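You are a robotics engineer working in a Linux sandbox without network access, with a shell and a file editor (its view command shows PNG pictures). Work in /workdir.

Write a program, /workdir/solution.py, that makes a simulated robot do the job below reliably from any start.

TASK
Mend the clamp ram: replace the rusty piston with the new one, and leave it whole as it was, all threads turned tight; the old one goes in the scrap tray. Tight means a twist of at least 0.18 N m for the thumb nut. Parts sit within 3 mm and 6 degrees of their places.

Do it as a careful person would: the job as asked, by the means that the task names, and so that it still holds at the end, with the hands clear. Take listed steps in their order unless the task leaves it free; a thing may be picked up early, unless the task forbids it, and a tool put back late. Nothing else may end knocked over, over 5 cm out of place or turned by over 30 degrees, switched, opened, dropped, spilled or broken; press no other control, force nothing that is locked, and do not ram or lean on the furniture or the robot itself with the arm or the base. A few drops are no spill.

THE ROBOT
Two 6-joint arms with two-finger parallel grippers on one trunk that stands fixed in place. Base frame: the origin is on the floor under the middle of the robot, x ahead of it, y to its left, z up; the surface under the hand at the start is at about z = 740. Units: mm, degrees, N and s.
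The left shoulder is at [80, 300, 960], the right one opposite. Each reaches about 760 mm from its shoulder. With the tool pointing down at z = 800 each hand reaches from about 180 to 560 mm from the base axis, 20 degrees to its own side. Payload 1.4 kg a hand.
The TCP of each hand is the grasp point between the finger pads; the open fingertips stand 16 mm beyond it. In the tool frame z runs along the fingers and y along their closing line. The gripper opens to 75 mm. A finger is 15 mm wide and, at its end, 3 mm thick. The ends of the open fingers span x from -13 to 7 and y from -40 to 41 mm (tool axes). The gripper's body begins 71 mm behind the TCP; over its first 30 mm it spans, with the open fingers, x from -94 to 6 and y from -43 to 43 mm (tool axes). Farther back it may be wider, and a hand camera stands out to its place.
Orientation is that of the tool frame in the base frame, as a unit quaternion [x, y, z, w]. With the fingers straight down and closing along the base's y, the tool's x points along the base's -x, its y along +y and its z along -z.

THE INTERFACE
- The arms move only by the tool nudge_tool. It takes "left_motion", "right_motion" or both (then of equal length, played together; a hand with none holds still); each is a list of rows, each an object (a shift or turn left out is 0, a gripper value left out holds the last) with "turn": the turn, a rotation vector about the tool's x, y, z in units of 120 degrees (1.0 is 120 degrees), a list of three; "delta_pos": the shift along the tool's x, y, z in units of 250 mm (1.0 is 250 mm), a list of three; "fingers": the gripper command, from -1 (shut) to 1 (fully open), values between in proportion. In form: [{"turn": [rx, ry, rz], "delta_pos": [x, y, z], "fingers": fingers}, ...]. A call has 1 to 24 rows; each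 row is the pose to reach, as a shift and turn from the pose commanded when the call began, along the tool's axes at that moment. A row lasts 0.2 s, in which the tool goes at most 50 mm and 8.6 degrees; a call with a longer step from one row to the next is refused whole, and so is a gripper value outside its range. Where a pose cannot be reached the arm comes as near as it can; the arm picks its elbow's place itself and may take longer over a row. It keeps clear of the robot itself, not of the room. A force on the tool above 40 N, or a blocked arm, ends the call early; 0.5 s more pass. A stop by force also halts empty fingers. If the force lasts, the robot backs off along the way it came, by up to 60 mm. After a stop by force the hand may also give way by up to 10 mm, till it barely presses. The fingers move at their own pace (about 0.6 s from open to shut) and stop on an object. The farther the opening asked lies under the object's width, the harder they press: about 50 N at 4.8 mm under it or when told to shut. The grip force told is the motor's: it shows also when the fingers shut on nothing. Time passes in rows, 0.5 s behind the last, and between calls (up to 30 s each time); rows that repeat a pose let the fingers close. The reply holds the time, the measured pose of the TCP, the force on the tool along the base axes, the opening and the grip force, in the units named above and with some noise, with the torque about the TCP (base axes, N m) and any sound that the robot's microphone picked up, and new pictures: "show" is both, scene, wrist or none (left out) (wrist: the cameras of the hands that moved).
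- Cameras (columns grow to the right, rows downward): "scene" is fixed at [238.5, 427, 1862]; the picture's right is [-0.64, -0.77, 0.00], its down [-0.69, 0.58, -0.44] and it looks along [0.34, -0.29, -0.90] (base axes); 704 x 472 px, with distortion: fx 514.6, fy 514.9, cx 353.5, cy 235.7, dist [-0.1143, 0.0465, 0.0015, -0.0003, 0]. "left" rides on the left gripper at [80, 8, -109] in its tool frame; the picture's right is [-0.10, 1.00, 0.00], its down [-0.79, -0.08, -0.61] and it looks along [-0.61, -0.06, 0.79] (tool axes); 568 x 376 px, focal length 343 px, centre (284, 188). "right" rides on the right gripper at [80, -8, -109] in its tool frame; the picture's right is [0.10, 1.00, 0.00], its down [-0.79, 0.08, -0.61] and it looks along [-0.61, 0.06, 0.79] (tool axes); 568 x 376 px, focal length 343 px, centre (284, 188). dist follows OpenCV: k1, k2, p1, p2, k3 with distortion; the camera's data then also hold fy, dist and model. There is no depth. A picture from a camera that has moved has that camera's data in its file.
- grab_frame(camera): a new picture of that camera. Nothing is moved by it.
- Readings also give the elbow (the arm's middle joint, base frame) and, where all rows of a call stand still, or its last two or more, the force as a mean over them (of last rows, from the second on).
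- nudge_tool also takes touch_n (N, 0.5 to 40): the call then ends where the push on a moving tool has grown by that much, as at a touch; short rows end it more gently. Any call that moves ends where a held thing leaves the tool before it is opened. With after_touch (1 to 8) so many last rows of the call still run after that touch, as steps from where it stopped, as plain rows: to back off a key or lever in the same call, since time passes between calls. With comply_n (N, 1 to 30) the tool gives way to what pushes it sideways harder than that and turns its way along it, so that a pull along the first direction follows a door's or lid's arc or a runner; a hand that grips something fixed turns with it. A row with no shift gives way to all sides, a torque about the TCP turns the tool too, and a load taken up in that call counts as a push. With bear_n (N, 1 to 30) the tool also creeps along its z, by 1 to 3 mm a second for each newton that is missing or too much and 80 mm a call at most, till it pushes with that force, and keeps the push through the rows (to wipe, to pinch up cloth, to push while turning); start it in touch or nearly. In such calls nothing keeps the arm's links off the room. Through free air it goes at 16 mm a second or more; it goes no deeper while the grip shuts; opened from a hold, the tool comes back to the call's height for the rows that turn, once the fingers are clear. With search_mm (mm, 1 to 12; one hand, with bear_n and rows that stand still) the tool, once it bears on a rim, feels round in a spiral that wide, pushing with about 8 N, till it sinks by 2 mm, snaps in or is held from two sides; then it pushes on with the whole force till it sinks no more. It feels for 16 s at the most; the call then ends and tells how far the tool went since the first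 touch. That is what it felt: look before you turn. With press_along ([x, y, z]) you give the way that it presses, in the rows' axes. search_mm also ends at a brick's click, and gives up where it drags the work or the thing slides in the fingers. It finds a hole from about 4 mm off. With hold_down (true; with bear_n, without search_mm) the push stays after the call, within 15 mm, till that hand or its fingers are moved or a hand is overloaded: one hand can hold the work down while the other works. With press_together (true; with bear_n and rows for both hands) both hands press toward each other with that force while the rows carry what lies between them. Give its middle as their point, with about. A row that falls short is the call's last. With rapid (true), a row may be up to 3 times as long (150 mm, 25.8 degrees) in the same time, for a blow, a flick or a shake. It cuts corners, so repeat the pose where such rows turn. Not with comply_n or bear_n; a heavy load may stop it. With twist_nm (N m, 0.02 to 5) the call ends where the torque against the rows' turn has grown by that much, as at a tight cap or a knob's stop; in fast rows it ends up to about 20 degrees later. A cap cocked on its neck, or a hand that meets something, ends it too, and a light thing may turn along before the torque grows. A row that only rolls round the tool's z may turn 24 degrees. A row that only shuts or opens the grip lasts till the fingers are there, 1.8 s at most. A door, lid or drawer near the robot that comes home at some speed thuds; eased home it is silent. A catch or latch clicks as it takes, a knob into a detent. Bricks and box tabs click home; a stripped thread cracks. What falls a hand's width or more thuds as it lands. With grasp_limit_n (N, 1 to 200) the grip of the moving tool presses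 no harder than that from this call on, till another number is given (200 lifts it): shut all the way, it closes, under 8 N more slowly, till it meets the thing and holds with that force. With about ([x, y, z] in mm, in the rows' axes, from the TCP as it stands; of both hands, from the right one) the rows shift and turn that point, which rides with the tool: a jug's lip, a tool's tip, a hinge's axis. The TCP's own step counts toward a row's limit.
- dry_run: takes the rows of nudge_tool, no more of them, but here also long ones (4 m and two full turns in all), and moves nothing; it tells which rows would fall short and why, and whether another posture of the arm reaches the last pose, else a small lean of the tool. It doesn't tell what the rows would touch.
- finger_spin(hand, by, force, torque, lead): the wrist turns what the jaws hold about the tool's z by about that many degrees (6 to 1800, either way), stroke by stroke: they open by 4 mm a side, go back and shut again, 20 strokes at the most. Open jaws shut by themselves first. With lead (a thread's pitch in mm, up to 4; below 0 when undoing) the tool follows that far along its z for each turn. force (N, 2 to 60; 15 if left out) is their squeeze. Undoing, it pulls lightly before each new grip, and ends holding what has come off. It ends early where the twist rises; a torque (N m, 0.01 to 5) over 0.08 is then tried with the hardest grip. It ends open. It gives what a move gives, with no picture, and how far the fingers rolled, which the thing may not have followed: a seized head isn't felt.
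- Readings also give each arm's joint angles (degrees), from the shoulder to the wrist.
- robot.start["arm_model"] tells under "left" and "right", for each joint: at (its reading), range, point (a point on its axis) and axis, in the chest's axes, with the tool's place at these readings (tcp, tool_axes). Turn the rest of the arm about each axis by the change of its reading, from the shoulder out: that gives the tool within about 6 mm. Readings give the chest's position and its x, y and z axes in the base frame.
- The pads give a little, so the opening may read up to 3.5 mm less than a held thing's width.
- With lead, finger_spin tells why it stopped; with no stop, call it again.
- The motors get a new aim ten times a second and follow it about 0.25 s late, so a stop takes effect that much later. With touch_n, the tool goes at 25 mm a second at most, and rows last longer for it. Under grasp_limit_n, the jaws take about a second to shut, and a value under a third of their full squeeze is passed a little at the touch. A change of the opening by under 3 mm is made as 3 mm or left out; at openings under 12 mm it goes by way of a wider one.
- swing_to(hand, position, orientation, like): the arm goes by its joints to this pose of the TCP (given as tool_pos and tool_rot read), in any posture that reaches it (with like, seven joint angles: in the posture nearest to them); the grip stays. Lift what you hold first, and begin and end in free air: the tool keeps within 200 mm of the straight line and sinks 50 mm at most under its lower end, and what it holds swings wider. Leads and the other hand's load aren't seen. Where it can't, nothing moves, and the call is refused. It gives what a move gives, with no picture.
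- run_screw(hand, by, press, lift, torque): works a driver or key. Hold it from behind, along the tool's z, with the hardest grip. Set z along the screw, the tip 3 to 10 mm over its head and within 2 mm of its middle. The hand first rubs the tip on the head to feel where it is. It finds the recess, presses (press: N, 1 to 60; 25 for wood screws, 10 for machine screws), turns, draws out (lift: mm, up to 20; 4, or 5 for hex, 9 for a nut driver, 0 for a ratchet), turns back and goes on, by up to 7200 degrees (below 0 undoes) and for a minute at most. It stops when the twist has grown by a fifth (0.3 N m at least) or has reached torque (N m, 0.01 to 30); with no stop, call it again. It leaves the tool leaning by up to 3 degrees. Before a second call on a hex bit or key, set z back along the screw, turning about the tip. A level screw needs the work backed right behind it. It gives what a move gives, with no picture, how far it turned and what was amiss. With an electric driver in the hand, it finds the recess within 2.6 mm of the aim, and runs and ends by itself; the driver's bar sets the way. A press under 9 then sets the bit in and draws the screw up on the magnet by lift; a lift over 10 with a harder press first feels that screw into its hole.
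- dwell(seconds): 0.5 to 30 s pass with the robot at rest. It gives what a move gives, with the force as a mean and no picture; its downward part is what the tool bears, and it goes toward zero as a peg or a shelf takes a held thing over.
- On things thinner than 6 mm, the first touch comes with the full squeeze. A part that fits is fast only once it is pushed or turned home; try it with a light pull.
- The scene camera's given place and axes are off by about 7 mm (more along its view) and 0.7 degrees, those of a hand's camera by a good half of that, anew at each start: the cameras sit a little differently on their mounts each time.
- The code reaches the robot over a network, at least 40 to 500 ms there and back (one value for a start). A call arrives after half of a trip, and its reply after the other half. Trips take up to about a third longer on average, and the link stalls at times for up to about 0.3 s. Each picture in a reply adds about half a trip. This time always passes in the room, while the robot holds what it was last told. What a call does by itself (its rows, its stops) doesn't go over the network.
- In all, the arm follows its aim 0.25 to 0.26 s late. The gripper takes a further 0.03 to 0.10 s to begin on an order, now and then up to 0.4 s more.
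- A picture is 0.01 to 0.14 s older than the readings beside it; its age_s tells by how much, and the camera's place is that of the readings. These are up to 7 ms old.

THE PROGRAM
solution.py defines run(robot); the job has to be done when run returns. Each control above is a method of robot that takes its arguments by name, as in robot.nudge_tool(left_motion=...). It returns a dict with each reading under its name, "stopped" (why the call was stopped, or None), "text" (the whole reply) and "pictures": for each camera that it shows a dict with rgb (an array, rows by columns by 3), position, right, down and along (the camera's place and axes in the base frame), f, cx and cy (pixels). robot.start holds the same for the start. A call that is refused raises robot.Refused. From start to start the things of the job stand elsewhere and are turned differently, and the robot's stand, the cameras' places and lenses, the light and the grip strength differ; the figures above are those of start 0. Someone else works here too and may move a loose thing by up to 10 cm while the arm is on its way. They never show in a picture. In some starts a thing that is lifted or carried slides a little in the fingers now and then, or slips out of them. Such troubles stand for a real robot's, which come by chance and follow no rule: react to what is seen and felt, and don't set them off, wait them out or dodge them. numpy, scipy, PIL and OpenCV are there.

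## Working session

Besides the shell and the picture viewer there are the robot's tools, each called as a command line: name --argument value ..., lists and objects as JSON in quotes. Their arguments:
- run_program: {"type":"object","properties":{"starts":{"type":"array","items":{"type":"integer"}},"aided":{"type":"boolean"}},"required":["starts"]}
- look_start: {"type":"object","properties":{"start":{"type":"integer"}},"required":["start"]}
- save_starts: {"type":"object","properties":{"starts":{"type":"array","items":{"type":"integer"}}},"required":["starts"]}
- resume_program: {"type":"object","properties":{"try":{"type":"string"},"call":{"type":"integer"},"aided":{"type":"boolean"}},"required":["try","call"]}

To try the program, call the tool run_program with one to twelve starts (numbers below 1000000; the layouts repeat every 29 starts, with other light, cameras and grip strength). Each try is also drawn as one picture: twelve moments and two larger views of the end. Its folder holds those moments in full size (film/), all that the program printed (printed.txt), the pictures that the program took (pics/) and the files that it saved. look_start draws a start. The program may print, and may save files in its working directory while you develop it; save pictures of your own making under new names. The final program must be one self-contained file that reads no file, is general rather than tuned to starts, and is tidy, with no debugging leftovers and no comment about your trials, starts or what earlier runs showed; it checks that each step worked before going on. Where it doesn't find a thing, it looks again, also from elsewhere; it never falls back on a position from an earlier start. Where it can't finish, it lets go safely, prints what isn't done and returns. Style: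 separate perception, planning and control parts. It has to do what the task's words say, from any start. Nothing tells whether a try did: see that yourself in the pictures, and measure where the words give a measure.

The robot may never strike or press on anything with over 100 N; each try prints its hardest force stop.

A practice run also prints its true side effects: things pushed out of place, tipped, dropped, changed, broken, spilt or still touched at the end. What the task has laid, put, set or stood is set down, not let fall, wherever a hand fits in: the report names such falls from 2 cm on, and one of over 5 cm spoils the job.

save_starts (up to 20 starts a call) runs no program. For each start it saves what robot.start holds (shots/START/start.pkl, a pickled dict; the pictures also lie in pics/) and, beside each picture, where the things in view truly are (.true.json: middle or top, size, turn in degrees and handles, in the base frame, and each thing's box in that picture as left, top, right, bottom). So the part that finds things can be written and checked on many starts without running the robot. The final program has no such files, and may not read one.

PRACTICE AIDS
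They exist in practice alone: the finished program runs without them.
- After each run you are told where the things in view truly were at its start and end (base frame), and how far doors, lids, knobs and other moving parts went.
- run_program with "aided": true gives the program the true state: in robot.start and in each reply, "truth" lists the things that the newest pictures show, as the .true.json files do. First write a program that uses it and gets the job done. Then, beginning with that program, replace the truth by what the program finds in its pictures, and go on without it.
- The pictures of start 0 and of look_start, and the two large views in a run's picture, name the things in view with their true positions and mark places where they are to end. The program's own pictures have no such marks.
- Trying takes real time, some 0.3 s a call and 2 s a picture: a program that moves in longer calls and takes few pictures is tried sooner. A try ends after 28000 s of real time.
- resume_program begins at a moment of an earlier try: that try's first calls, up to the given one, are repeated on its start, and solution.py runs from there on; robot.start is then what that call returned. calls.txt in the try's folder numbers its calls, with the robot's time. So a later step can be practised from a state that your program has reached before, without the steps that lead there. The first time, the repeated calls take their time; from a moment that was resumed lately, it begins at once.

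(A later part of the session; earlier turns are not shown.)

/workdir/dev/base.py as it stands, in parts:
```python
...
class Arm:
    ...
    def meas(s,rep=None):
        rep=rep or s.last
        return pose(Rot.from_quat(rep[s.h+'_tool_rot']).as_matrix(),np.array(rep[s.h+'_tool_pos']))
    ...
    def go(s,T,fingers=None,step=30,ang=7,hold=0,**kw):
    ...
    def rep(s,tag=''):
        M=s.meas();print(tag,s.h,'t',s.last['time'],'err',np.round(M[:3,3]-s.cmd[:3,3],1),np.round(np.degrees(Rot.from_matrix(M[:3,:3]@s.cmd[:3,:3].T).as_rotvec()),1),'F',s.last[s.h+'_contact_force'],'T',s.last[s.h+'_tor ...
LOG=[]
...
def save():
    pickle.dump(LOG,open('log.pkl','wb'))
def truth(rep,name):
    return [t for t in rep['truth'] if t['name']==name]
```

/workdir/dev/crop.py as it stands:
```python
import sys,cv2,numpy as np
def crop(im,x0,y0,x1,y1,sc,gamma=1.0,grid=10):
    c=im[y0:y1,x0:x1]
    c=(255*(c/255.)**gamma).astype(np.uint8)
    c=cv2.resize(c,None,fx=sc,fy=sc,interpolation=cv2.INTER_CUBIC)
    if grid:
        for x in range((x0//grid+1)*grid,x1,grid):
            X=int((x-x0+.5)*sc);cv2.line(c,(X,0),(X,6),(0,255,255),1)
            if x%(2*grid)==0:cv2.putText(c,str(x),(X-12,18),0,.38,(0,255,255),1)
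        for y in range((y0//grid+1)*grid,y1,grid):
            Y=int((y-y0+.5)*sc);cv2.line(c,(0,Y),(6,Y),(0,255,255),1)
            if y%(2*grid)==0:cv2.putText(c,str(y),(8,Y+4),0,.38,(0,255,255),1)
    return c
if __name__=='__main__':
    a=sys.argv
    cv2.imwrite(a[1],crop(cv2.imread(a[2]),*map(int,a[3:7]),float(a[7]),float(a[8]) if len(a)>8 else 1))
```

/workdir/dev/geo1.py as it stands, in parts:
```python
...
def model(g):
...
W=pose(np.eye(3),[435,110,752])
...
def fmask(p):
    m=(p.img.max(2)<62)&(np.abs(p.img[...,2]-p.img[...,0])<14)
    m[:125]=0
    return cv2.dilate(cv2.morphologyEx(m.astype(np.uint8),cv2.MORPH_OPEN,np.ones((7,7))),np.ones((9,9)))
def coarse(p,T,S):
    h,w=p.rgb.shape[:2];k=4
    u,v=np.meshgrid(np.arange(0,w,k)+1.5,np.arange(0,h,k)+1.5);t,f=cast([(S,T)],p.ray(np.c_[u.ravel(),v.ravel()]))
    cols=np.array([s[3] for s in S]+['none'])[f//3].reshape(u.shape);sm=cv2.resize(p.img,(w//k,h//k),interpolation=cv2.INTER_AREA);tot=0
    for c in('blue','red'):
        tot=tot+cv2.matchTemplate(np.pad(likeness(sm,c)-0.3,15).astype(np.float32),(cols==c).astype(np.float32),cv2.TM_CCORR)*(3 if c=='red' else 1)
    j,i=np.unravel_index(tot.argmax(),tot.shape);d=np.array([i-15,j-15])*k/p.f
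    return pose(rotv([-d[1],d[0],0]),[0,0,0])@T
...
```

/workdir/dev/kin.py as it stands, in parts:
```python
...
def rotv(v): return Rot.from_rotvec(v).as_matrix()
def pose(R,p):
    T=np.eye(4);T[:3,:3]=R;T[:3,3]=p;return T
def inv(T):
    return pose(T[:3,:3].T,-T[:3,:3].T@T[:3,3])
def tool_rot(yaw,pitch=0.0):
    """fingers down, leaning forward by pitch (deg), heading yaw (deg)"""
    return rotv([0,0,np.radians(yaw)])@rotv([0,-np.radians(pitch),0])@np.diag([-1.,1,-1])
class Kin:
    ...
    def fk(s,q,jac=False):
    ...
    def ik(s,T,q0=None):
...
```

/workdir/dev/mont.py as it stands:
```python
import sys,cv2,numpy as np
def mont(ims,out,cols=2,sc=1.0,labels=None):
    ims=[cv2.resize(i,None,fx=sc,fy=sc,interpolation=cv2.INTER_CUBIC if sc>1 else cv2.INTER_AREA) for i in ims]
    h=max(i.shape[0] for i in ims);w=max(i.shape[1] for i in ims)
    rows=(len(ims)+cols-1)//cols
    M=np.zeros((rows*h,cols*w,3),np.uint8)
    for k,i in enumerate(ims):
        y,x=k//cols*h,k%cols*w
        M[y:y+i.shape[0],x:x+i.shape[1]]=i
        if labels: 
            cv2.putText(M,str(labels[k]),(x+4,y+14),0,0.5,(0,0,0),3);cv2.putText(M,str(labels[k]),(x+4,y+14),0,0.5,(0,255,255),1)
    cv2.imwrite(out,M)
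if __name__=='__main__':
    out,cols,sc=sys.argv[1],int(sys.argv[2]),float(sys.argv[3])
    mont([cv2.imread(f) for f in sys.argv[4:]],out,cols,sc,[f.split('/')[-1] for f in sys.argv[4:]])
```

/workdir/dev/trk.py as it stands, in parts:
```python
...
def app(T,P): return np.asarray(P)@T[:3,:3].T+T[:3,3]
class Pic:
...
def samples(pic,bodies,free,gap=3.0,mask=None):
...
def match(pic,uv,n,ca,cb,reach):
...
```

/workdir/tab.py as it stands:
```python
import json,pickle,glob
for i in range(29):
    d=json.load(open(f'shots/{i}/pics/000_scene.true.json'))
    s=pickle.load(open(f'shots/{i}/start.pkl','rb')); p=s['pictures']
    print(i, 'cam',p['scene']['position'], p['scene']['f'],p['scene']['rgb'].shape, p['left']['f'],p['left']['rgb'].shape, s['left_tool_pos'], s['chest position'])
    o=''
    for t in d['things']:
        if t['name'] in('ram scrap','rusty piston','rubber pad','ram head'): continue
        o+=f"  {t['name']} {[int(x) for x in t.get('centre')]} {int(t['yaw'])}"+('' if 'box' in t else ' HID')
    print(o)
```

View /tmp/a.png

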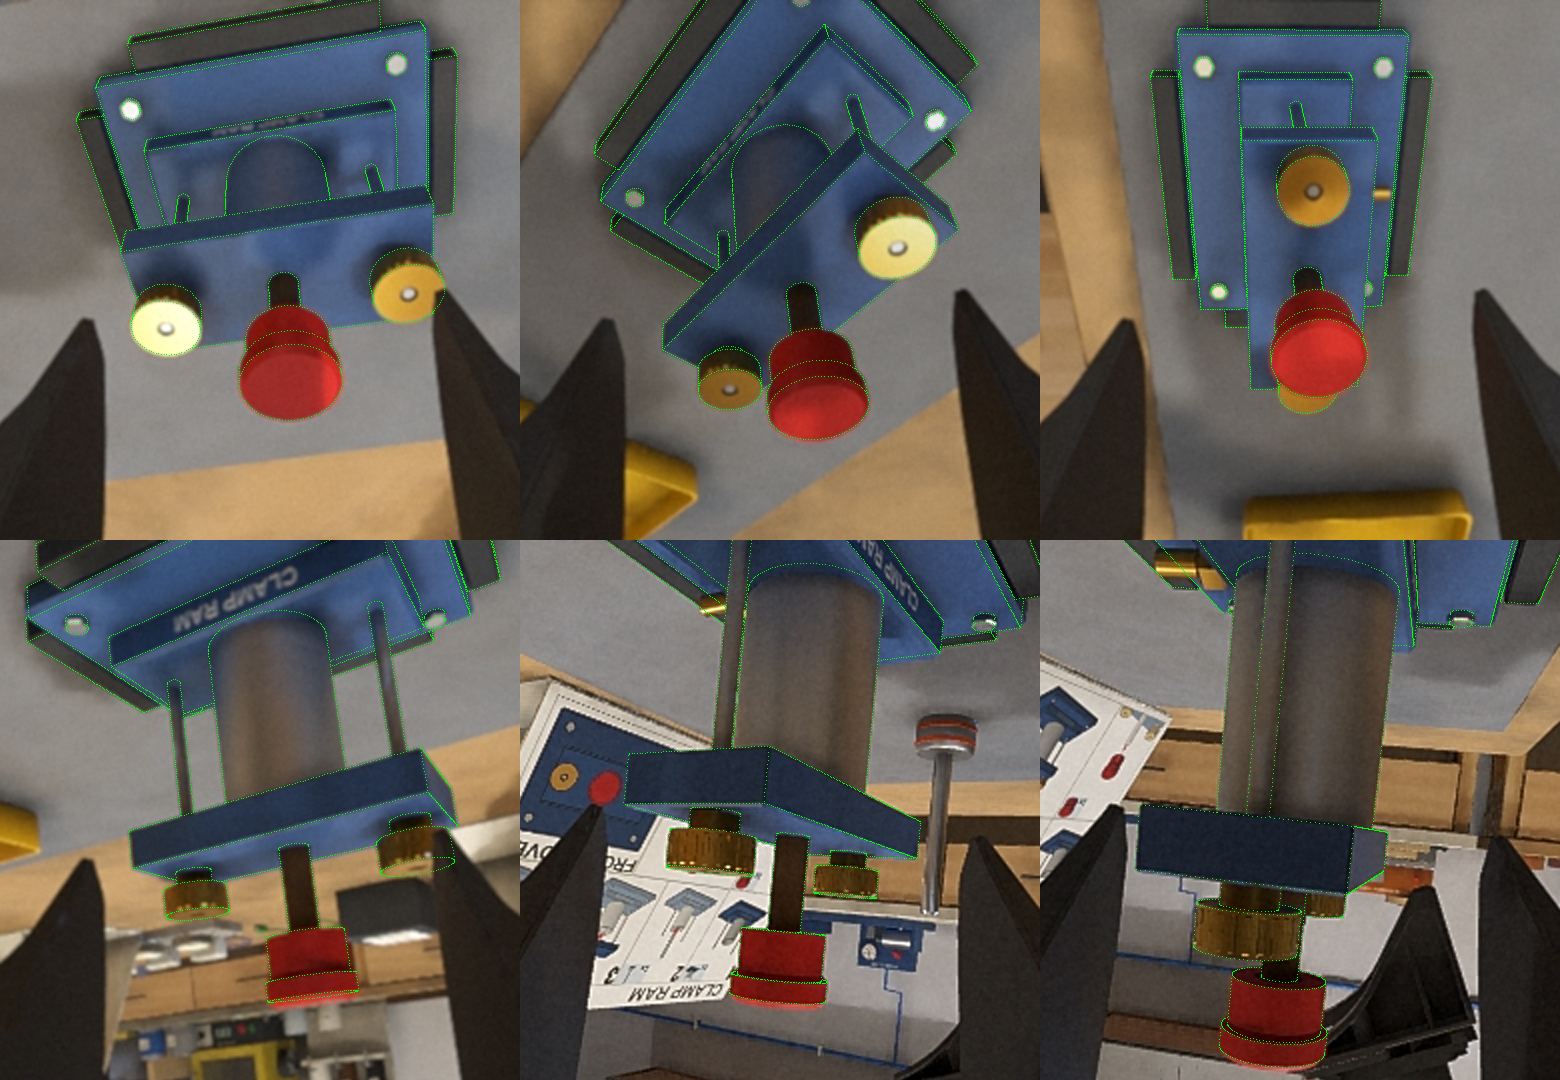

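```bash
cd /workdir/dev; cat > e2.py <<'E'
def run(robot):
    L=Arm(robot,'left');R=Arm(robot,'right')
    c=np.array(truth(robot.start,'ram barrel')[0]['centre']);c[2]=840
    LOG.append(('start',None,robot.start))
    def shot(A,tag):
        r=robot.grab_frame(camera=A.h);r.update({k:v for k,v in A.last.items() if k not in r});r['cmd']=A.cmd.copy();LOG.append((tag,A.h,r))
    def view(A,tgt,yaw,pitch,dist,tag):
        Rm=tool_rot(yaw,pitch)
        along=Rm@np.array([-0.5,0,0.866]);cam=tgt-along*dist
        T=pose(Rm,cam-Rm@np.array([80,0,-109.]))
        q,e=A.k.ik(T)
        if e>1: print('unreach',tag,yaw,pitch);return
        A.go(T,hold=2);A.rep(tag);shot(A,tag)
    L.go(pose(tool_rot(0,0),[380,300,960]))
    L.go(pose(tool_rot(0,-10),[400,390,900]))
    for w in (75,50,30,12,0,75):
        L.go(L.cmd,fingers=w/37.5-1,hold=3);L.rep();shot(L,'finger')
    L.go(pose(tool_rot(0,10),[350,280,980]))
    for yaw,pitch,d in [(0,0,280),(30,0,280),(60,0,280),(30,0,280),(0,0,280),(-30,0,280),(-60,0,280),(-90,0,280),(-120,0,280),(-90,20,300),(-45,20,330),(-20,30,260),(-20,45,280),(20,30,330),(-20,10,380),(-20,0,280)]:
        view(L,c,yaw,pitch,d,'view')
    T0=L.cmd.copy()
    for d in [(1,0,0),(2,0,0),(3,0,0),(5,0,0),(3,0,0),(1,0,0),(-1,0,0),(-1,2,0),(-1,4,0),(-1,2,0),(-1,0,0),(-1,0,2),(-1,0,4),(-1,0,0),(-1,0,-4)]:
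        T=T0.copy();T[:3,3]+=d;L.go(T,hold=1);print(d,np.round(L.meas()[:3,3]-T0[:3,3],1));L.rep();shot(L,'small')
    L.go(pose(tool_rot(0,10),[350,300,980]))
    R.go(pose(tool_rot(30,20),[350,-200,960]))
    for yaw,pitch,d in [(45,20,330),(80,20,300),(100,30,300),(50,45,280),(20,40,300),(45,30,380)]:
        view(R,c,yaw,pitch,d,'view')
    save()
E
cat kin.py base.py e2.py > ../solution.py
```

```text
(no output)
```

run_program --starts '[12,2]' --aided true

```text
start 12: the program ran to its end; ended at 85 s after 91 calls; force stops 0; side effects: none; picture: runs/005_start12/film.png
truly, at the start (base frame, mm): new piston middle [537.0, 231.0, 816.0], turned 134.0 degrees; ram head middle [385.0, 110.0, 852.0], turned -90.0 degrees; rubber pad middle [385.0, 110.0, 908.0], turned -90.0 degrees; thumb nut middle [385.0, 155.0, 871.0], turned -90.0 degrees; thumb nut middle [385.0, 65.0, 871.0], turned -90.0 degrees; ram scrap top [435.0, -190.0, 756.0], turned -90.0 degrees; scrap tray middle [435.0, -190.0, 767.0], turned -90.0 degrees; ram barrel middle [385.0, 110.0, 815.0], turned -90.0 degrees; ram kit board middle [455.0, 110.0, 752.0], turned -90.0 degrees; ram leaflet middle [746.0, 418.0, 873.0], turned -93.0 degrees
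truly, at the end (base frame, mm): new piston middle [537.0, 231.0, 816.0], turned 134.0 degrees; ram head middle [385.0, 110.0, 852.0], turned -90.0 degrees; rubber pad middle [385.0, 110.0, 908.0], turned -90.0 degrees; thumb nut middle [385.0, 155.0, 871.0], turned -90.0 degrees; thumb nut middle [385.0, 65.0, 871.0], turned -90.0 degrees; rusty piston middle [385.0, 110.0, 846.0], turned -90.0 degrees; ram scrap top [435.0, -190.0, 756.0], turned -90.0 degrees; ram barrel middle [385.0, 110.0, 815.0], turned -90.0 degrees; ram kit board middle [455.0, 110.0, 752.0], turned -90.0 degrees; scrap tray middle [435.0, -190.0, 767.0], turned -90.0 degrees; ram leaflet middle [746.0, 418.0, 873.0], turned -93.0 degrees
0.4, 10.8]
(-1, 0, 0) [ 1.1 -0.1  0. ]
 left t 58.1 err [ 2.1 -0.1  0. ] [ 0.5  0.  -0. ] F [2.6, -0.9, 1.2] T [0.04, -0.04, -0.02] w 75.0 0.0 q [30.9, 20.0, 0.0, 82.5, 77.8, 90.4, 10.9]
(-1, 2, 0) [-0.2  2.2 -2.1]
 left t 59.3 err [ 0.8  0.2 -2.1] [0.6 0.2 0.2] F [5.5, -3.4, 1.3] T [0.07, -0.01, 0.03] w 75.0 0.1 q [30.7, 19.9, 0.0, 83.1, 77.6, 90.4, 10.8]
(-1, 4, 0) [-0.2  3.2 -1.6]
 left t 60.4 err [ 0.8 -0.8 -1.6] [ 0.6  0.4 -0. ] F [3.1, -2.4, 0.7] T [0.05, 0.0, 0.06] w 75.0 0.1 q [30.5, 19.8, 0.0, 83.2, 77.6, 90.4, 10.6]
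(-1, 2, 0) [-0.2  2.8 -1.7]
 left t 61.6 err [ 0.8  0.8 -1.7] [ 0.6  0.4 -0. ] F [1.9, -1.5, 0.7] T [0.04, 0.0, -0.01] w 75.0 0.0 q [30.6, 19.8, 0.0, 83.2, 77.6, 90.4, 10.6]
(-1, 0, 0) [-0.9  1.7 -1.6]
 left t 62.7 err [ 0.1  1.7 -1.6] [ 0.6  0.2 -0.3] F [0.9, -0.6, 0.3] T [0.03, 0.03, -0.07] w 75.0 0.0 q [30.8, 19.8, 0.0, 83.2, 77.6, 90.4, 10.6]
(-1, 0, 2) [-0.9  1.9 -1.5]
 left t 63.8 err [ 0.1  1.9 -3.5] [ 0.6  0.2 -0.1] F [-1.1, -0.2, -1.1] T [0.05, -0.02, 0.0] w 75.0 0.1 q [30.7, 19.8, 0.0, 83.2, 77.6, 90.4, 10.6]
(-1, 0, 4) [-1.3  2.  -0.2]
 left t 65.0 err [-0.3  2.  -4.2] [ 0.6  0.4 -0.1] F [-0.7, 0.7, -2.0] T [0.02, -0.02, 0.0] w 75.0 0.1 q [30.8, 19.8, 0.0, 82.9, 78.0, 90.4, 10.7]
(-1, 0, 0) [ 0.2  0.8 -1.3]
 left t 66.1 err [ 1.2  0.8 -1.3] [ 0.5  0.  -0.1] F [2.1, -1.3, 0.6] T [0.02, 0.0, -0.03] w 75.0 0.1 q [30.8, 19.8, 0.0, 83.1, 77.4, 90.4, 10.7]
(-1, 0, -4) [-0.3  1.2 -6.4]
 left t 67.3 err [ 0.7  1.2 -2.4] [ 0.6  0.2 -0.1] F [2.7, -0.7, 1.2] T [0.02, 0.0, -0.04] w 75.0 0.2 q [30.8, 19.8, 0.0, 84.3, 76.4, 90.4, 10.7]
view right t 73.6 err [-0.9  1.1  0.3] [ 0.4 -0.   0.2] F [-1.9, -3.8, -1.9] T [0.07, -0.02, 0.01] w 75.0 0.1 q [54.5, 15.4, 0.0, 87.5, 56.9, 93.0, 8.8]
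view right t 75.8 err [-0.2  1.8  2.6] [ 0.1 -0.6 -0.2] F [-1.4, 1.0, 1.0] T [-0.03, -0.01, -0.04] w 75.0 0.1 q [43.1, 26.3, 0.0, 76.2, 60.7, 78.5, -35.0]
view right t 77.7 err [-0.  -0.4  1.9] [-0.3 -0.1 -0.1] F [-5.4, -1.6, -2.2] T [-0.04, -0.05, -0.05] w 75.0 0.1 q [33.1, 31.1, 0.0, 74.9, 61.2, 63.0, -63.7]
view right t 80.4 err [ 0.5  1.7 -1.1] [-0.2  0.2  0.3] F [2.9, 2.1, -0.3] T [-0.05, 0.04, 0.02] w 75.0 0.0 q [52.7, 3.2, 0.0, 131.8, 0.4, 91.6, 1.8]
view right t 82.6 err [ 1.2 -1.1  3.2] [0.4 0.  0.2] F [-0.9, -4.8, -0.4] T [0.04, 0.0, 0.02] w 75.0 0.0 q [70.7, 12.6, 0.0, 110.4, 28.6, 119.6, 43.0]
view right t 84.6 err [ 2.5  3.5 -4. ] [ 0.   0.  -0.2] F [1.5, 3.4, 0.9] T [0.03, -0.05, -0.05] w 75.0 0.1 q [57.5, -6.1, 0.0, 114.5, 42.1, 96.2, 11.0]

start 2: the program ran to its end; ended at 90 s after 91 calls; force stops 0; side effects: none; picture: runs/005_start2/film.png
truly, at the start (base frame, mm): new piston middle [381.0, 267.0, 816.0], turned 61.0 degrees; ram head middle [385.0, 110.0, 852.0], turned -90.0 degrees; rubber pad middle [385.0, 110.0, 908.0], turned -90.0 degrees; thumb nut middle [385.0, 65.0, 871.0], turned -90.0 degrees; rusty piston middle [385.0, 110.0, 846.0], turned -90.0 degrees; ram scrap top [435.0, -190.0, 756.0], turned -90.0 degrees; scrap tray middle [435.0, -190.0, 767.0], turned -90.0 degrees; ram barrel middle [385.0, 110.0, 815.0], turned -90.0 degrees; ram kit board middle [455.0, 110.0, 752.0], turned -90.0 degrees; ram leaflet middle [738.0, 479.0, 873.0], turned -85.0 degrees
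truly, at the end (base frame, mm): new piston middle [381.0, 267.0, 816.0], turned 61.0 degrees; ram head middle [385.0, 110.0, 852.0], turned -90.0 degrees; rubber pad middle [385.0, 110.0, 908.0], turned -90.0 degrees; thumb nut middle [385.0, 155.0, 871.0], turned -90.0 degrees; thumb nut middle [385.0, 65.0, 871.0], turned -90.0 degrees; rusty piston middle [385.0, 110.0, 846.0], turned -90.0 degrees; ram scrap top [435.0, -190.0, 756.0], turned -90.0 degrees; ram barrel middle [385.0, 110.0, 815.0], turned -90.0 degrees; ram kit board middle [455.0, 110.0, 752.0], turned -90.0 degrees; scrap tray middle [435.0, -190.0, 767.0], turned -90.0 degrees; ram leaflet middle [738.0, 479.0, 873.0], turned -85.0 degrees
 10.5]
(-1, 0, 0) [ 1.4  0.9 -1.8]
 left t 61.1 err [ 2.4  0.9 -1.8] [ 0.5  0.3 -0. ] F [3.4, -0.9, 1.6] T [0.04, 0.0, -0.05] w 75.0 0.1 q [30.7, 20.2, 0.0, 82.6, 77.6, 90.3, 10.6]
(-1, 2, 0) [ 0.2  2.4 -3.3]
 left t 62.4 err [ 1.2  0.4 -3.3] [ 0.7  0.6 -0. ] F [3.4, -2.2, 0.4] T [0.01, -0.02, -0.02] w 75.0 0.0 q [30.6, 20.1, 0.0, 83.1, 77.6, 90.3, 10.6]
(-1, 4, 0) [-0.1  3.3 -3. ]
 left t 63.6 err [ 0.9 -0.7 -3. ] [ 0.7  0.6 -0. ] F [2.9, -2.2, 0.7] T [0.04, 0.01, -0.02] w 75.0 0.0 q [30.5, 19.9, 0.0, 83.4, 77.5, 90.3, 10.5]
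(-1, 2, 0) [-0.9  2.8 -2.7]
 left t 65.1 err [ 0.1  0.8 -2.7] [ 0.7  0.6 -0. ] F [1.3, -1.7, -0.6] T [0.02, -0.01, -0.03] w 75.0 0.1 q [30.6, 19.9, 0.0, 83.4, 77.5, 90.3, 10.5]
(-1, 0, 0) [-1.4  2.  -3.1]
 left t 66.3 err [-0.4  2.  -3.1] [ 0.6  0.6 -0. ] F [-0.3, 1.5, -1.0] T [0.02, -0.03, -0.01] w 75.0 0.0 q [30.7, 19.9, 0.0, 83.4, 77.6, 90.3, 10.6]
(-1, 0, 2) [-1.2  2.1 -2. ]
 left t 67.6 err [-0.2  2.1 -4. ] [ 0.6  0.6 -0. ] F [-1.0, 1.0, -2.1] T [0.05, -0.07, -0.04] w 75.0 0.1 q [30.7, 19.9, 0.0, 83.2, 77.8, 90.3, 10.6]
(-1, 0, 4) [-0.2  1.1  1.5]
 left t 68.8 err [ 0.8  1.1 -2.5] [ 0.5  0.3 -0. ] F [-1.9, 1.1, -1.8] T [0.04, -0.06, -0.03] w 75.0 0.1 q [30.7, 19.9, 0.0, 82.3, 78.2, 90.3, 10.6]
(-1, 0, 0) [0.6 0.7 0.2]
 left t 70.0 err [1.6 0.7 0.2] [ 0.4  0.1 -0.1] F [2.3, -1.0, 1.9] T [0.04, -0.01, -0.05] w 75.0 0.1 q [30.8, 19.9, 0.0, 82.6, 77.8, 90.3, 10.6]
(-1, 0, -4) [ 0.7  0.8 -3.3]
 left t 71.3 err [1.7 0.8 0.7] [ 0.4  0.1 -0.1] F [2.9, -1.8, 1.0] T [0.04, 0.01, 0.0] w 75.0 0.1 q [30.8, 19.9, 0.0, 83.4, 77.0, 90.3, 10.6]
view right t 77.8 err [ 1.7 -0.8  0.9] [ 0.6  0.  -0. ] F [-3.4, -5.9, -3.6] T [0.11, 0.01, 0.09] w 75.0 0.1 q [53.9, 15.4, 0.0, 87.4, 57.0, 92.7, 8.5]
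view right t 80.1 err [-0.9  0.9  3.4] [-0.1 -0.2 -0.3] F [-4.4, -2.9, -1.8] T [0.0, -0.07, -0.04] w 75.0 0.0 q [43.0, 26.5, 0.0, 75.7, 61.5, 78.3, -35.1]
view right t 82.1 err [-0.8  0.3  2.8] [-0.2 -0.3 -0.2] F [-4.1, -0.9, -1.8] T [-0.02, -0.04, -0.04] w 75.0 0.1 q [33.3, 30.8, 0.0, 75.3, 60.9, 63.1, -63.4]
view right t 84.9 err [ 1.8  0.2 -0.9] [-0.2  0.5  0.4] F [2.5, 1.8, -0.1] T [-0.03, 0.01, 0.05] w 75.0 0.1 q [52.4, 3.2, 0.0, 131.7, 0.6, 91.4, 1.7]
view right t 87.2 err [ 1.4 -1.3  0.2] [0.3 0.2 0.1] F [-0.1, -2.6, -2.4] T [0.04, 0.0, 0.0] w 75.0 0.0 q [70.6, 12.9, 0.0, 110.7, 28.2, 119.6, 43.1]
view right t 89.4 err [ 1.4  1.  -5.5] [-0.7  0.3 -0.4] F [-0.7, 0.1, -2.1] T [0.03, -0.03, -0.04] w 75.0 0.0 q [57.5, -5.9, 0.0, 114.5, 42.7, 96.5, 11.2]
```

```bash
cd /workdir/dev; cat > k1.py <<'E'
from geo1 import *
import sys
g=dict(g0);g.update({'bx': 53.6, 'by': 73.6, 'bz': 14.5, 'px': 26.3, 'py': 57.4, 'pz': 27.6, 'br': 23.7, 'hx': 24.9, 'hy': 57.4, 'h0': 95.9, 'h1': 110.8, 'rr': 2.8, 'ry': 45.0, 'boltx': 42.1, 'bolty': 60.0, 'boltr': 4.1, 'boltz': 3.5, 'cr': 7.2, 'c1': 117.5, 'nr': 12.7, 'n1': 128.2, 'pr': 14.7, 'p0': 144.3, 'p1': 160.4, 'pR': 16.7, 'p2': 167.3, 'rod': 5.7, 'railw': 13.0, 'railz': 11.8, 'railx': 39.5, 'raily': 54.5, 'gap': 1.4})
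def fit(p,S,T,m):
    for reach in (14,10,7,5,3,2,2):
        P,si,uv,n,ca,cb=samples(p,[(S,T)],[0],3.0,m);off,q=match(p,uv,n,ca,cb,reach)
        c=P.mean(0);z=P[:,2:]
        gN=np.c_[n,-(n*P[:,:2]/z).sum(1)]*p.f/z
        J=np.c_[gN,np.cross(P-c,gN)];x=np.zeros(6)
        for k in range(6):
            r=off-J@x;w=q/(1+(r/(reach/4*(2 if k<2 else 1)))**2)**2
            x=np.linalg.solve(J.T@(J*w[:,None])+np.diag([.01,.01,.01,100,100,100]),J.T@(w*off))
        R=rotv(x[3:]);T=pose(R,c-R@c+x[:3])@T
    return T,np.mean((np.abs(r)<0.7)&(q>0.3)),len(r)
if __name__=='__main__':
  out={}
  for run in ('005_start12','005_start2'):
    log=pickle.load(open(f'../runs/{run}/log.pkl','rb'));W=pose(np.eye(3),[385,110,752]);S=model(g);D=[]
    for tag,h,r in log[1:]:
        if tag=='finger':continue
        p=Pic(r['pictures'][h]);T=coarse(p,inv(p.T)@W,S);T,sc,n=fit(p,S,T,fmask(p));C=W@inv(T)
        M=pose(Rot.from_quat(r[h+'_tool_rot']).as_matrix(),r[h+'_tool_pos'])
        E=C@inv(p.T)
        print(tag,h,round(sc,2),n,np.round(app(E,M[:3,3])-M[:3,3],1),np.round(np.degrees(Rot.from_matrix(E[:3,:3]).as_rotvec()),2),np.round(r[h+'_joint angles']))
        D.append((tag,h,C,p.T,M,np.array(r[h+'_joint angles'])[[0,1,3,4,5,6]],sc,r['cmd']))
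    out[run]=(log[0][2],D)
  pickle.dump(out,open('k1.pkl','wb'))
E
time python3 k1.py | head -40; python3 -c "
from crop import *;from mont import *
import pickle
log=pickle.load(open('../runs/005_start12/log.pkl','rb'))
mont([crop(r['pictures'][h]['rgb'][...,::-1],0,100,568,376,1.35,0.55,20) for t,h,r in log if t=='finger'][:5:]+[crop(log[0][2]['pictures']['right']['rgb'][...,::-1],0,100,568,376,1.35,0.55,20)],'/tmp/a.png')"
```

```text
view left 0.66 697 [ 2.4  2.6 -4.6] [1.54 1.97 1.9 ] [31. 20.  0. 83. 78. 90. 32.]
view left 0.71 692 [ 3.8  3.6 -5.3] [1.56 1.94 1.9 ] [32. 21.  0. 81. 78. 90. 62.]
view left 0.73 516 [ 4.7  5.1 -6.3] [1.54 1.68 1.85] [32. 23.  0. 78. 79. 90. 92.]
view left 0.72 665 [ 3.3  3.1 -5.4] [1.62 1.95 1.85] [32. 22.  0. 80. 78. 90. 63.]
view left 0.67 702 [ 1.2  1.2 -4.5] [1.56 2.   1.6 ] [32. 21.  0. 82. 78. 90. 32.]
view left 0.62 539 [-1.2  1.4 -4.3] [1.56 1.92 1.64] [31. 20.  0. 83. 77. 90.  0.]
view left 0.75 545 [-3.4  2.2 -3.6] [1.54 1.8  1.66] [ 29.  20.   0.  82.  78.  90. -31.]
view left 0.71 615 [-4.   4.  -4.2] [1.67 1.82 1.59] [ 28.  21.   0.  81.  78.  90. -62.]
view left 0.73 611 [-3.5  5.8 -5.4] [1.63 1.94 1.6 ] [ 28.  22.   0.  79.  78.  90. -92.]
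view left 0.68 667 [-5.1  1.5 -4.3] [0.99 2.75 1.37] [ 10.  13.   0.  95.  70.  70. -80.]
view left 0.77 944 [-3.7  2.4 -5.5] [0.67 2.46 1.66] [ 20. -14.   0. 117.  59.  81. -23.]
view left 0.68 885 [ 1.5  4.  -8.7] [0.94 2.13 1.27] [ 37. -15.   0. 133.  32.  98.  15.]
view left 0.66 921 [  2.9   4.6 -10. ] [1.02 2.29 0.94] [ 45. -33.   0. 156.  15. 107.  18.]
view left 0.68 931 [ 7.1  6.9 -7.4] [1.95 0.7  1.79] [ 63.   3.   0. 108.  65. 120.  82.]
view left 0.71 798 [-0.4  2.2 -5.1] [1.51 2.07 1.36] [36. -7.  0. 97. 80. 93. 16.]
view left 0.66 697 [-0.2  0.9 -4.1] [1.56 1.99 1.58] [31. 19.  0. 83. 78. 90. 11.]
small left 0.69 693 [-0.2  0.9 -4.1] [1.59 2.   1.59] [31. 19.  0. 83. 78. 90. 11.]
small left 0.67 688 [-0.3  1.  -3.9] [1.57 2.02 1.62] [31. 20.  0. 83. 78. 90. 11.]
small left 0.69 698 [-0.3  1.  -3.9] [1.58 2.02 1.62] [31. 20.  0. 83. 78. 90. 11.]
small left 0.67 699 [-0.  1. -4.] [1.55 1.99 1.61] [31. 20.  0. 82. 78. 90. 11.]
small left 0.66 686 [ 0.   1.3 -4.1] [1.57 2.03 1.66] [31. 20.  0. 82. 78. 90. 11.]
small left 0.67 686 [-0.   1.9 -4. ] [1.61 2.1  1.7 ] [31. 20.  0. 82. 78. 90. 11.]
small left 0.69 690 [ 0.4  2.5 -4.4] [1.61 2.07 1.8 ] [31. 20.  0. 82. 78. 90. 11.]
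small left 0.68 721 [-0.3  1.5 -4.3] [1.64 2.13 1.63] [31. 20.  0. 83. 78. 90. 11.]
small left 0.67 700 [-0.6  1.1 -4.2] [1.59 2.09 1.6 ] [30. 20.  0. 83. 78. 90. 11.]
small left 0.66 670 [-0.4  1.5 -4.2] [1.57 2.07 1.61] [31. 20.  0. 83. 78. 90. 11.]
small left 0.67 666 [ 0.4  2.7 -4.1] [1.59 2.07 1.81] [31. 20.  0. 83. 78. 90. 11.]
small left 0.68 680 [ 0.4  2.3 -4.2] [1.58 2.04 1.77] [31. 20.  0. 83. 78. 90. 11.]
small left 0.68 712 [ 0.6  2.5 -4.4] [1.57 2.01 1.82] [31. 20.  0. 83. 78. 90. 11.]
small left 0.67 684 [ 0.3  2.6 -4.2] [1.63 2.09 1.83] [31. 20.  0. 83. 77. 90. 11.]
small left 0.67 683 [ 0.6  2.6 -4.2] [1.63 2.09 1.81] [31. 20.  0. 84. 76. 90. 11.]
view right 0.74 939 [  4.1   4.4 -10.2] [-2.19 -1.35  1.69] [54. 15.  0. 88. 57. 93.  9.]
view right 0.62 652 [ -1.4   5.5 -10.6] [-2.07 -0.99  1.84] [ 43.  26.   0.  76.  61.  78. -35.]
view right 0.75 776 [ -4.7   6.1 -10.7] [-1.8  -0.88  1.99] [ 33.  31.   0.  75.  61.  63. -64.]
view right 0.56 899 [ 6.7  6.8 -9.1] [-2.73 -1.42  0.97] [ 53.   3.   0. 132.   0.  92.   2.]
view right 0.68 870 [11.7  2.7 -7.4] [-2.9  -1.68  1.34] [ 71.  13.   0. 110.  29. 120.  43.]
view right 0.72 1005 [ 4.7  4.9 -9.9] [-2.38 -1.71  1.53] [ 58.  -6.   0. 114.  42.  96.  11.]
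view left 0.65 697 [ 2.7  7.1 -2.2] [1.97 1.86 2.15] [32. 20.  0. 82. 78. 90. 32.]
view left 0.69 709 [ 2.2  7.7 -2.8] [2.08 1.92 2.22] [32. 21.  0. 81. 78. 90. 62.]
view left 0.74 591 [ 1.4  7.8 -3.9] [2.11 1.71 2.21] [33. 23.  0. 78. 79. 90. 92.]
real	0m11.867s
user	0m11.802s
sys	0m0.198s
```

View /tmp/a.png

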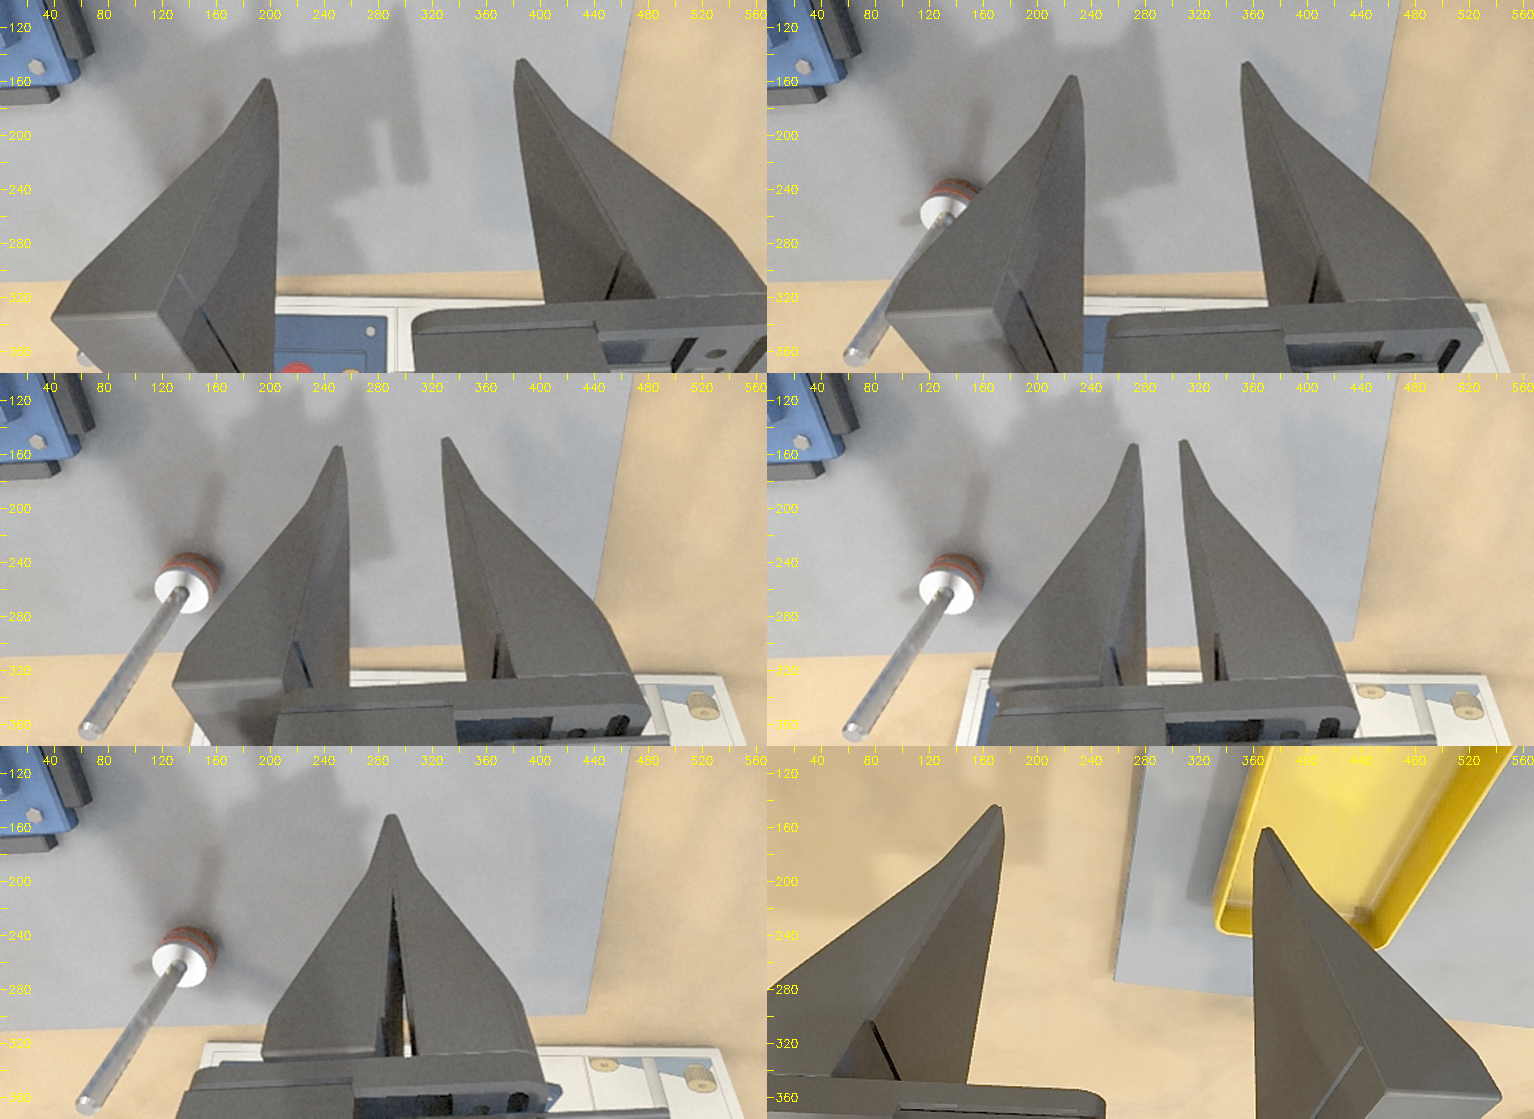

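```bash
cd /workdir/dev; cat > k2.py <<'E'
from kin import *
import pickle
from scipy.optimize import least_squares
np.set_printoptions(suppress=True,linewidth=200,precision=2)
out=pickle.load(open('k1.pkl','rb'))
for run,(st,D) in out.items():
  for h in('left',):
    K=Kin(st,h);d=[x for x in D if x[1]==h]
    print('fk err',np.max([np.abs(K.fk(x[5])[:3,3]-x[4][:3,3]).max() for x in d]),'mount',np.array([(inv(x[4])@x[3])[:3,3] for x in d]).mean(0),np.array([(inv(x[4])@x[3])[:3,3] for x in d]).std(0))
    X=inv(d[0][4])@d[0][3]
    print(X)
    qs=[K.ik(x[4],x[5])[0] for x in d]
    def grav(q):
        T,J,P=K.fk(q,True);A=J[3:].T
        ms=[(1.0,(P[1]+P[2])/2,1),(1.0,(P[2]+P[3])/2,2),(0.4,P[4],3),(0.4,P[5],4),(0.7,(T@[-44,0,-90,1])[:3],5)]
        return np.array([sum(m*9.81e-3*A[i]@np.cross(c-P[i],[0,0,-1]) for m,c,l in ms if l>=i) for i in range(6)])
    G=[grav(q) for q in qs]
    for mode in(0,1,2):
      def res(x):
        r=[]
        for xx,q,g in zip(d,qs,G):
            T=K.fk(q+x[:6]+(x[12:18]*g if mode else 0))@X@pose(rotv(np.radians(x[9:12])),x[6:9])
            if mode==2: T=pose(rotv(np.radians(x[21:24])),x[18:21])@T
            T=T@inv(X);C=xx[2]@inv(X)
            r.append(np.r_[T[:3,3]-C[:3,3],3*np.degrees(Rot.from_matrix(T[:3,:3]@C[:3,:3].T).as_rotvec())])
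        return np.r_[np.concatenate(r),x*0.1]
      r=least_squares(res,np.zeros(24));R=r.fun[:-24].reshape(-1,6)/[1,1,1,3,3,3]
      print(run,mode,r.x,'\n  rms',np.sqrt((R[:16]**2).mean(0)))
      if mode==1 and run[-2:]=='12': print(np.c_[R,np.array(G)][:16])
E
python3 k2.py
```

```text
fk err 0.7424190386789178 mount [  79.97    7.92 -109.1 ] [0.23 0.16 0.15]
[[  -0.1    -0.79   -0.61   80.13]
 [   1.     -0.08   -0.06    7.96]
 [   0.     -0.61    0.79 -109.08]
 [   0.      0.      0.      1.  ]]
005_start12 0 [-0.69  1.32 -0.61  1.58  0.27  1.65 -0.93  1.58  2.37  0.28 -0.34  0.47  0.    0.    0.    0.    0.    0.    0.    0.    0.    0.    0.    0.  ] 
  rms [1.25 1.48 2.31 0.19 0.16 0.24]
005_start12 1 [-0.66  1.83 -9.22  2.5   0.28  1.61 -0.9  -0.34  4.05  0.22 -0.3   0.4   0.   -0.04  1.5  -0.91 -0.83 -0.22  0.    0.    0.    0.    0.    0.  ] 
  rms [0.97 1.3  1.27 0.24 0.15 0.25]
[[-0.93 -0.11 -0.16 -0.06  0.1  -0.14  0.    7.72  5.11  0.16 -0.    0.  ]
 [-0.92  0.21 -0.37 -0.17 -0.07 -0.28  0.    7.89  5.1   0.16 -0.    0.  ]
 [-1.32  0.72 -0.31 -0.2   0.09 -0.1   0.    8.12  5.1   0.16 -0.    0.  ]
 [-0.4   0.71 -0.06 -0.26 -0.04 -0.12  0.    7.98  5.09  0.14 -0.   -0.  ]
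 [ 0.1   1.31 -0.04 -0.14 -0.01  0.12  0.    7.85  5.09  0.14  0.   -0.  ]
 [ 0.62  0.71  0.27 -0.05  0.09  0.07  0.    7.75  5.1   0.15  0.   -0.  ]
 [ 0.76  0.34 -0.72  0.06  0.18  0.04  0.    7.76  5.1   0.15 -0.   -0.  ]
 [-0.08  0.18 -0.66 -0.17  0.08  0.07  0.    7.9   5.1   0.16  0.    0.  ]
 [-0.97  0.34 -0.65 -0.06 -0.22  0.11  0.    8.08  5.11  0.17 -0.   -0.  ]
 [-0.57  0.26 -1.04 -0.12 -0.05  0.2   0.    6.89  5.18  0.24  0.22  0.  ]
 [ 0.71 -2.08 -1.18  0.39  0.44  0.07  0.    3.73  5.64  0.69  0.09  0.  ]
 [-0.91 -1.53 -0.31  0.51  0.17  0.4   0.    3.77  5.78  0.99 -0.08  0.  ]
 [-2.15 -1.82  1.13  0.49 -0.11  0.69  0.    1.71  5.93  1.26 -0.15  0.  ]
 [-0.12 -3.31  4.32 -0.09 -0.11 -0.25  0.    5.6   5.17  0.27 -0.33  0.  ]
 [ 1.77 -1.3   1.09  0.13 -0.1   0.31  0.    4.32  5.26  0.45 -0.03  0.  ]
 [ 0.11  0.82 -0.49 -0.06 -0.02  0.15  0.    7.62  5.11  0.17 -0.    0.  ]]
005_start12 2 [-6.09  0.59  0.18  2.22 -0.28  2.45 -1.35  0.25  2.49  0.24 -0.38  0.47 -0.    0.09  0.02  0.53  1.61  0.06  4.59  6.44 -5.27 -0.13 -1.56 -6.18] 
  rms [0.45 0.6  0.29 0.08 0.12 0.16]
fk err 0.5666744532138637 mount [  80.06    8.07 -109.01] [0.2  0.18 0.17]
[[  -0.1    -0.79   -0.61   80.08]
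 [   1.     -0.08   -0.06    8.38]
 [   0.     -0.61    0.79 -109.39]
 [   0.      0.      0.      1.  ]]
005_start2 0 [-0.65  1.42 -1.01  2.08  0.68  0.7   0.08  1.8   1.79  0.14  0.44 -0.55  0.    0.    0.    0.    0.    0.    0.    0.    0.    0.    0.    0.  ] 
  rms [1.33 1.6  2.65 0.2  0.27 0.19]
005_start2 1 [ -0.61   2.16 -11.21   3.19   0.7    0.66   0.12  -0.51   3.77   0.05   0.47  -0.63  -0.    -0.06   1.77  -1.12  -0.89   0.07   0.     0.     0.     0.     0.     0.  ] 
  rms [1.02 1.46 1.18 0.26 0.21 0.2 ]
005_start2 2 [-6.53  0.67  1.63  2.65  0.39  1.6  -0.39  0.25  1.72  0.04  0.42 -0.52  0.    0.06 -0.26  0.78  1.98 -0.03  2.86  0.39 -3.87 -0.46 -1.55 -6.75] 
  rms [0.51 0.61 0.36 0.09 0.17 0.14]
```

```bash
cd /workdir
cd dev; cat > e3.py <<'E'
def run(robot):
    L=Arm(robot,'left');R=Arm(robot,'right')
    LOG.append(('start',None,robot.start))
    def shot(A,tag):
        r=robot.grab_frame(camera=A.h);r.update({k:v for k,v in A.last.items() if k not in r});r['cmd']=A.cmd.copy();LOG.append((tag,A.h,r))
    R.go(pose(tool_rot(30,20),[350,-200,980]))
    Rm=tool_rot(90,53)
    R.go(pose(Rm,[330,10,1000]),hold=2);R.rep()
    L.go(pose(tool_rot(0,0),[330,300,1000]))
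    for yaw,w in ((0,25),(-90,25),(-45,25),(45,25)):
        L.go(pose(tool_rot(yaw,0),[320,130,975]),fingers=w/37.5-1,hold=3);L.rep()
        R.last=L.last;shot(R,'side')
    R.go(pose(tool_rot(30,20),[350,-200,980]))
    R.go(pose(tool_rot(0,-10),[400,-390,900]))
    for w in (75,50,30,12,0,75):
        R.go(R.cmd,fingers=w/37.5-1,hold=3);shot(R,'finger')
    save()
E
cat kin.py base.py e3.py > ../solution.py
```

```text
(no output)
```

run_program --starts '[16]'

```text
start 16: the program ran to its end; ended at 37 s after 25 calls; force stops 0; side effects: none; picture: runs/006_start16/film.png
truly, at the start (base frame, mm): new piston middle [466.0, 274.0, 816.0], turned -130.0 degrees; ram head middle [485.0, 110.0, 852.0], turned -90.0 degrees; rubber pad middle [485.0, 110.0, 908.0], turned -90.0 degrees; thumb nut middle [485.0, 155.0, 871.0], turned -90.0 degrees; thumb nut middle [485.0, 65.0, 871.0], turned -90.0 degrees; rusty piston middle [485.0, 110.0, 846.0], turned -90.0 degrees; ram scrap top [535.0, -190.0, 756.0], turned -90.0 degrees; scrap tray middle [535.0, -190.0, 767.0], turned -90.0 degrees; ram barrel middle [485.0, 110.0, 815.0], turned -90.0 degrees; ram kit board middle [555.0, 110.0, 752.0], turned -90.0 degrees
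truly, at the end (base frame, mm): new piston middle [466.0, 274.0, 816.0], turned -130.0 degrees; ram head middle [485.0, 110.0, 852.0], turned -90.0 degrees; rubber pad middle [485.0, 110.0, 908.0], turned -90.0 degrees; thumb nut middle [485.0, 155.0, 871.0], turned -90.0 degrees; thumb nut middle [485.0, 65.0, 871.0], turned -90.0 degrees; rusty piston middle [485.0, 110.0, 846.0], turned -90.0 degrees; ram scrap top [535.0, -190.0, 756.0], turned -90.0 degrees; ram barrel middle [485.0, 110.0, 815.0], turned -90.0 degrees; scrap tray middle [535.0, -190.0, 767.0], turned -90.0 degrees; ram kit board middle [555.0, 110.0, 752.0], turned -90.0 degrees
 right t 5.0 err [-1.4 -4.2 -1.4] [-0.5  0.7 -0.5] F [-2.5, -2.3, -2.1] T [-0.09, 0.06, -0.06] w 74.9 0.0 q [36.7, 4.2, 0.0, 106.4, 31.4, 50.5, -38.3]
 left t 9.2 err [-2.6  1.6  0.9] [-0.3  0.2 -0.2] F [-3.3, 2.1, -2.1] T [-0.06, 0.03, -0.05] w 25.1 0.0 q [29.0, 16.0, 0.0, 87.2, 76.7, 89.5, 28.8]
 left t 12.7 err [ 0.2  0.5 -2.6] [0.5 0.5 9.2] F [3.9, -1.7, -0.2] T [0.02, 0.04, 0.05] w 25.1 0.1 q [38.6, 15.9, 0.0, 88.3, 76.5, 90.1, -42.1]
 left t 15.7 err [-1.4 -0.1  0.3] [ 0.1 -0.1  8.2] F [-1.7, 1.2, -1.1] T [0.0, 0.03, -0.06] w 25.1 0.1 q [33.8, 17.9, 0.0, 84.9, 77.1, 90.1, -3.0]
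 left t 19.9 err [ 0.2 -1.3 -2.3] [0.1 0.4 7.8] F [3.1, -1.6, 1.4] T [0.03, 0.01, 0.0] w 25.1 0.0 q [25.4, 10.3, 0.0, 95.0, 75.1, 89.9, 78.2]
```

```bash
cd /workdir/dev; python3 -c "
from crop import *;from mont import *
import pickle
log=pickle.load(open('../runs/006_start16/log.pkl','rb'))
mont([crop(r['pictures'][h]['rgb'][...,::-1],100,0,468,376,1.6,0.5,20) for t,h,r in log if t=='side'],'/tmp/a.png')
print(log[2][2].keys())"; cat ../runs/006_start16/calls.txt | head -14
```

```text
dict_keys(['stopped', 'text', 'taken', 'pictures', 'time', 'left_tool_pos', 'left_tool_rot', 'left_contact_force', 'left_torque', 'left_grip_width', 'left_grip_force', 'left_joint angles', 'left_elbow', 'left hand out of reach, approached as far as the arm can', 'right_tool_pos', 'right_tool_rot', 'right_contact_force', 'right_torque', 'right_grip_width', 'right_grip_force', 'right_joint angles', 'right_elbow', "left joints allow a turn about the tool's z of", 'chest position', 'chest axes', 'cmd'])
1 1.8 s nudge_tool
2 5.0 s nudge_tool
3 6.7 s nudge_tool
4 9.2 s nudge_tool
5 9.3 s grab_frame
6 12.7 s nudge_tool
7 12.9 s grab_frame
8 15.7 s nudge_tool
9 15.9 s grab_frame
10 19.9 s nudge_tool
11 20.1 s grab_frame
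12 22.9 s nudge_tool
13 25.1 s nudge_tool
14 26.7 s nudge_tool
```

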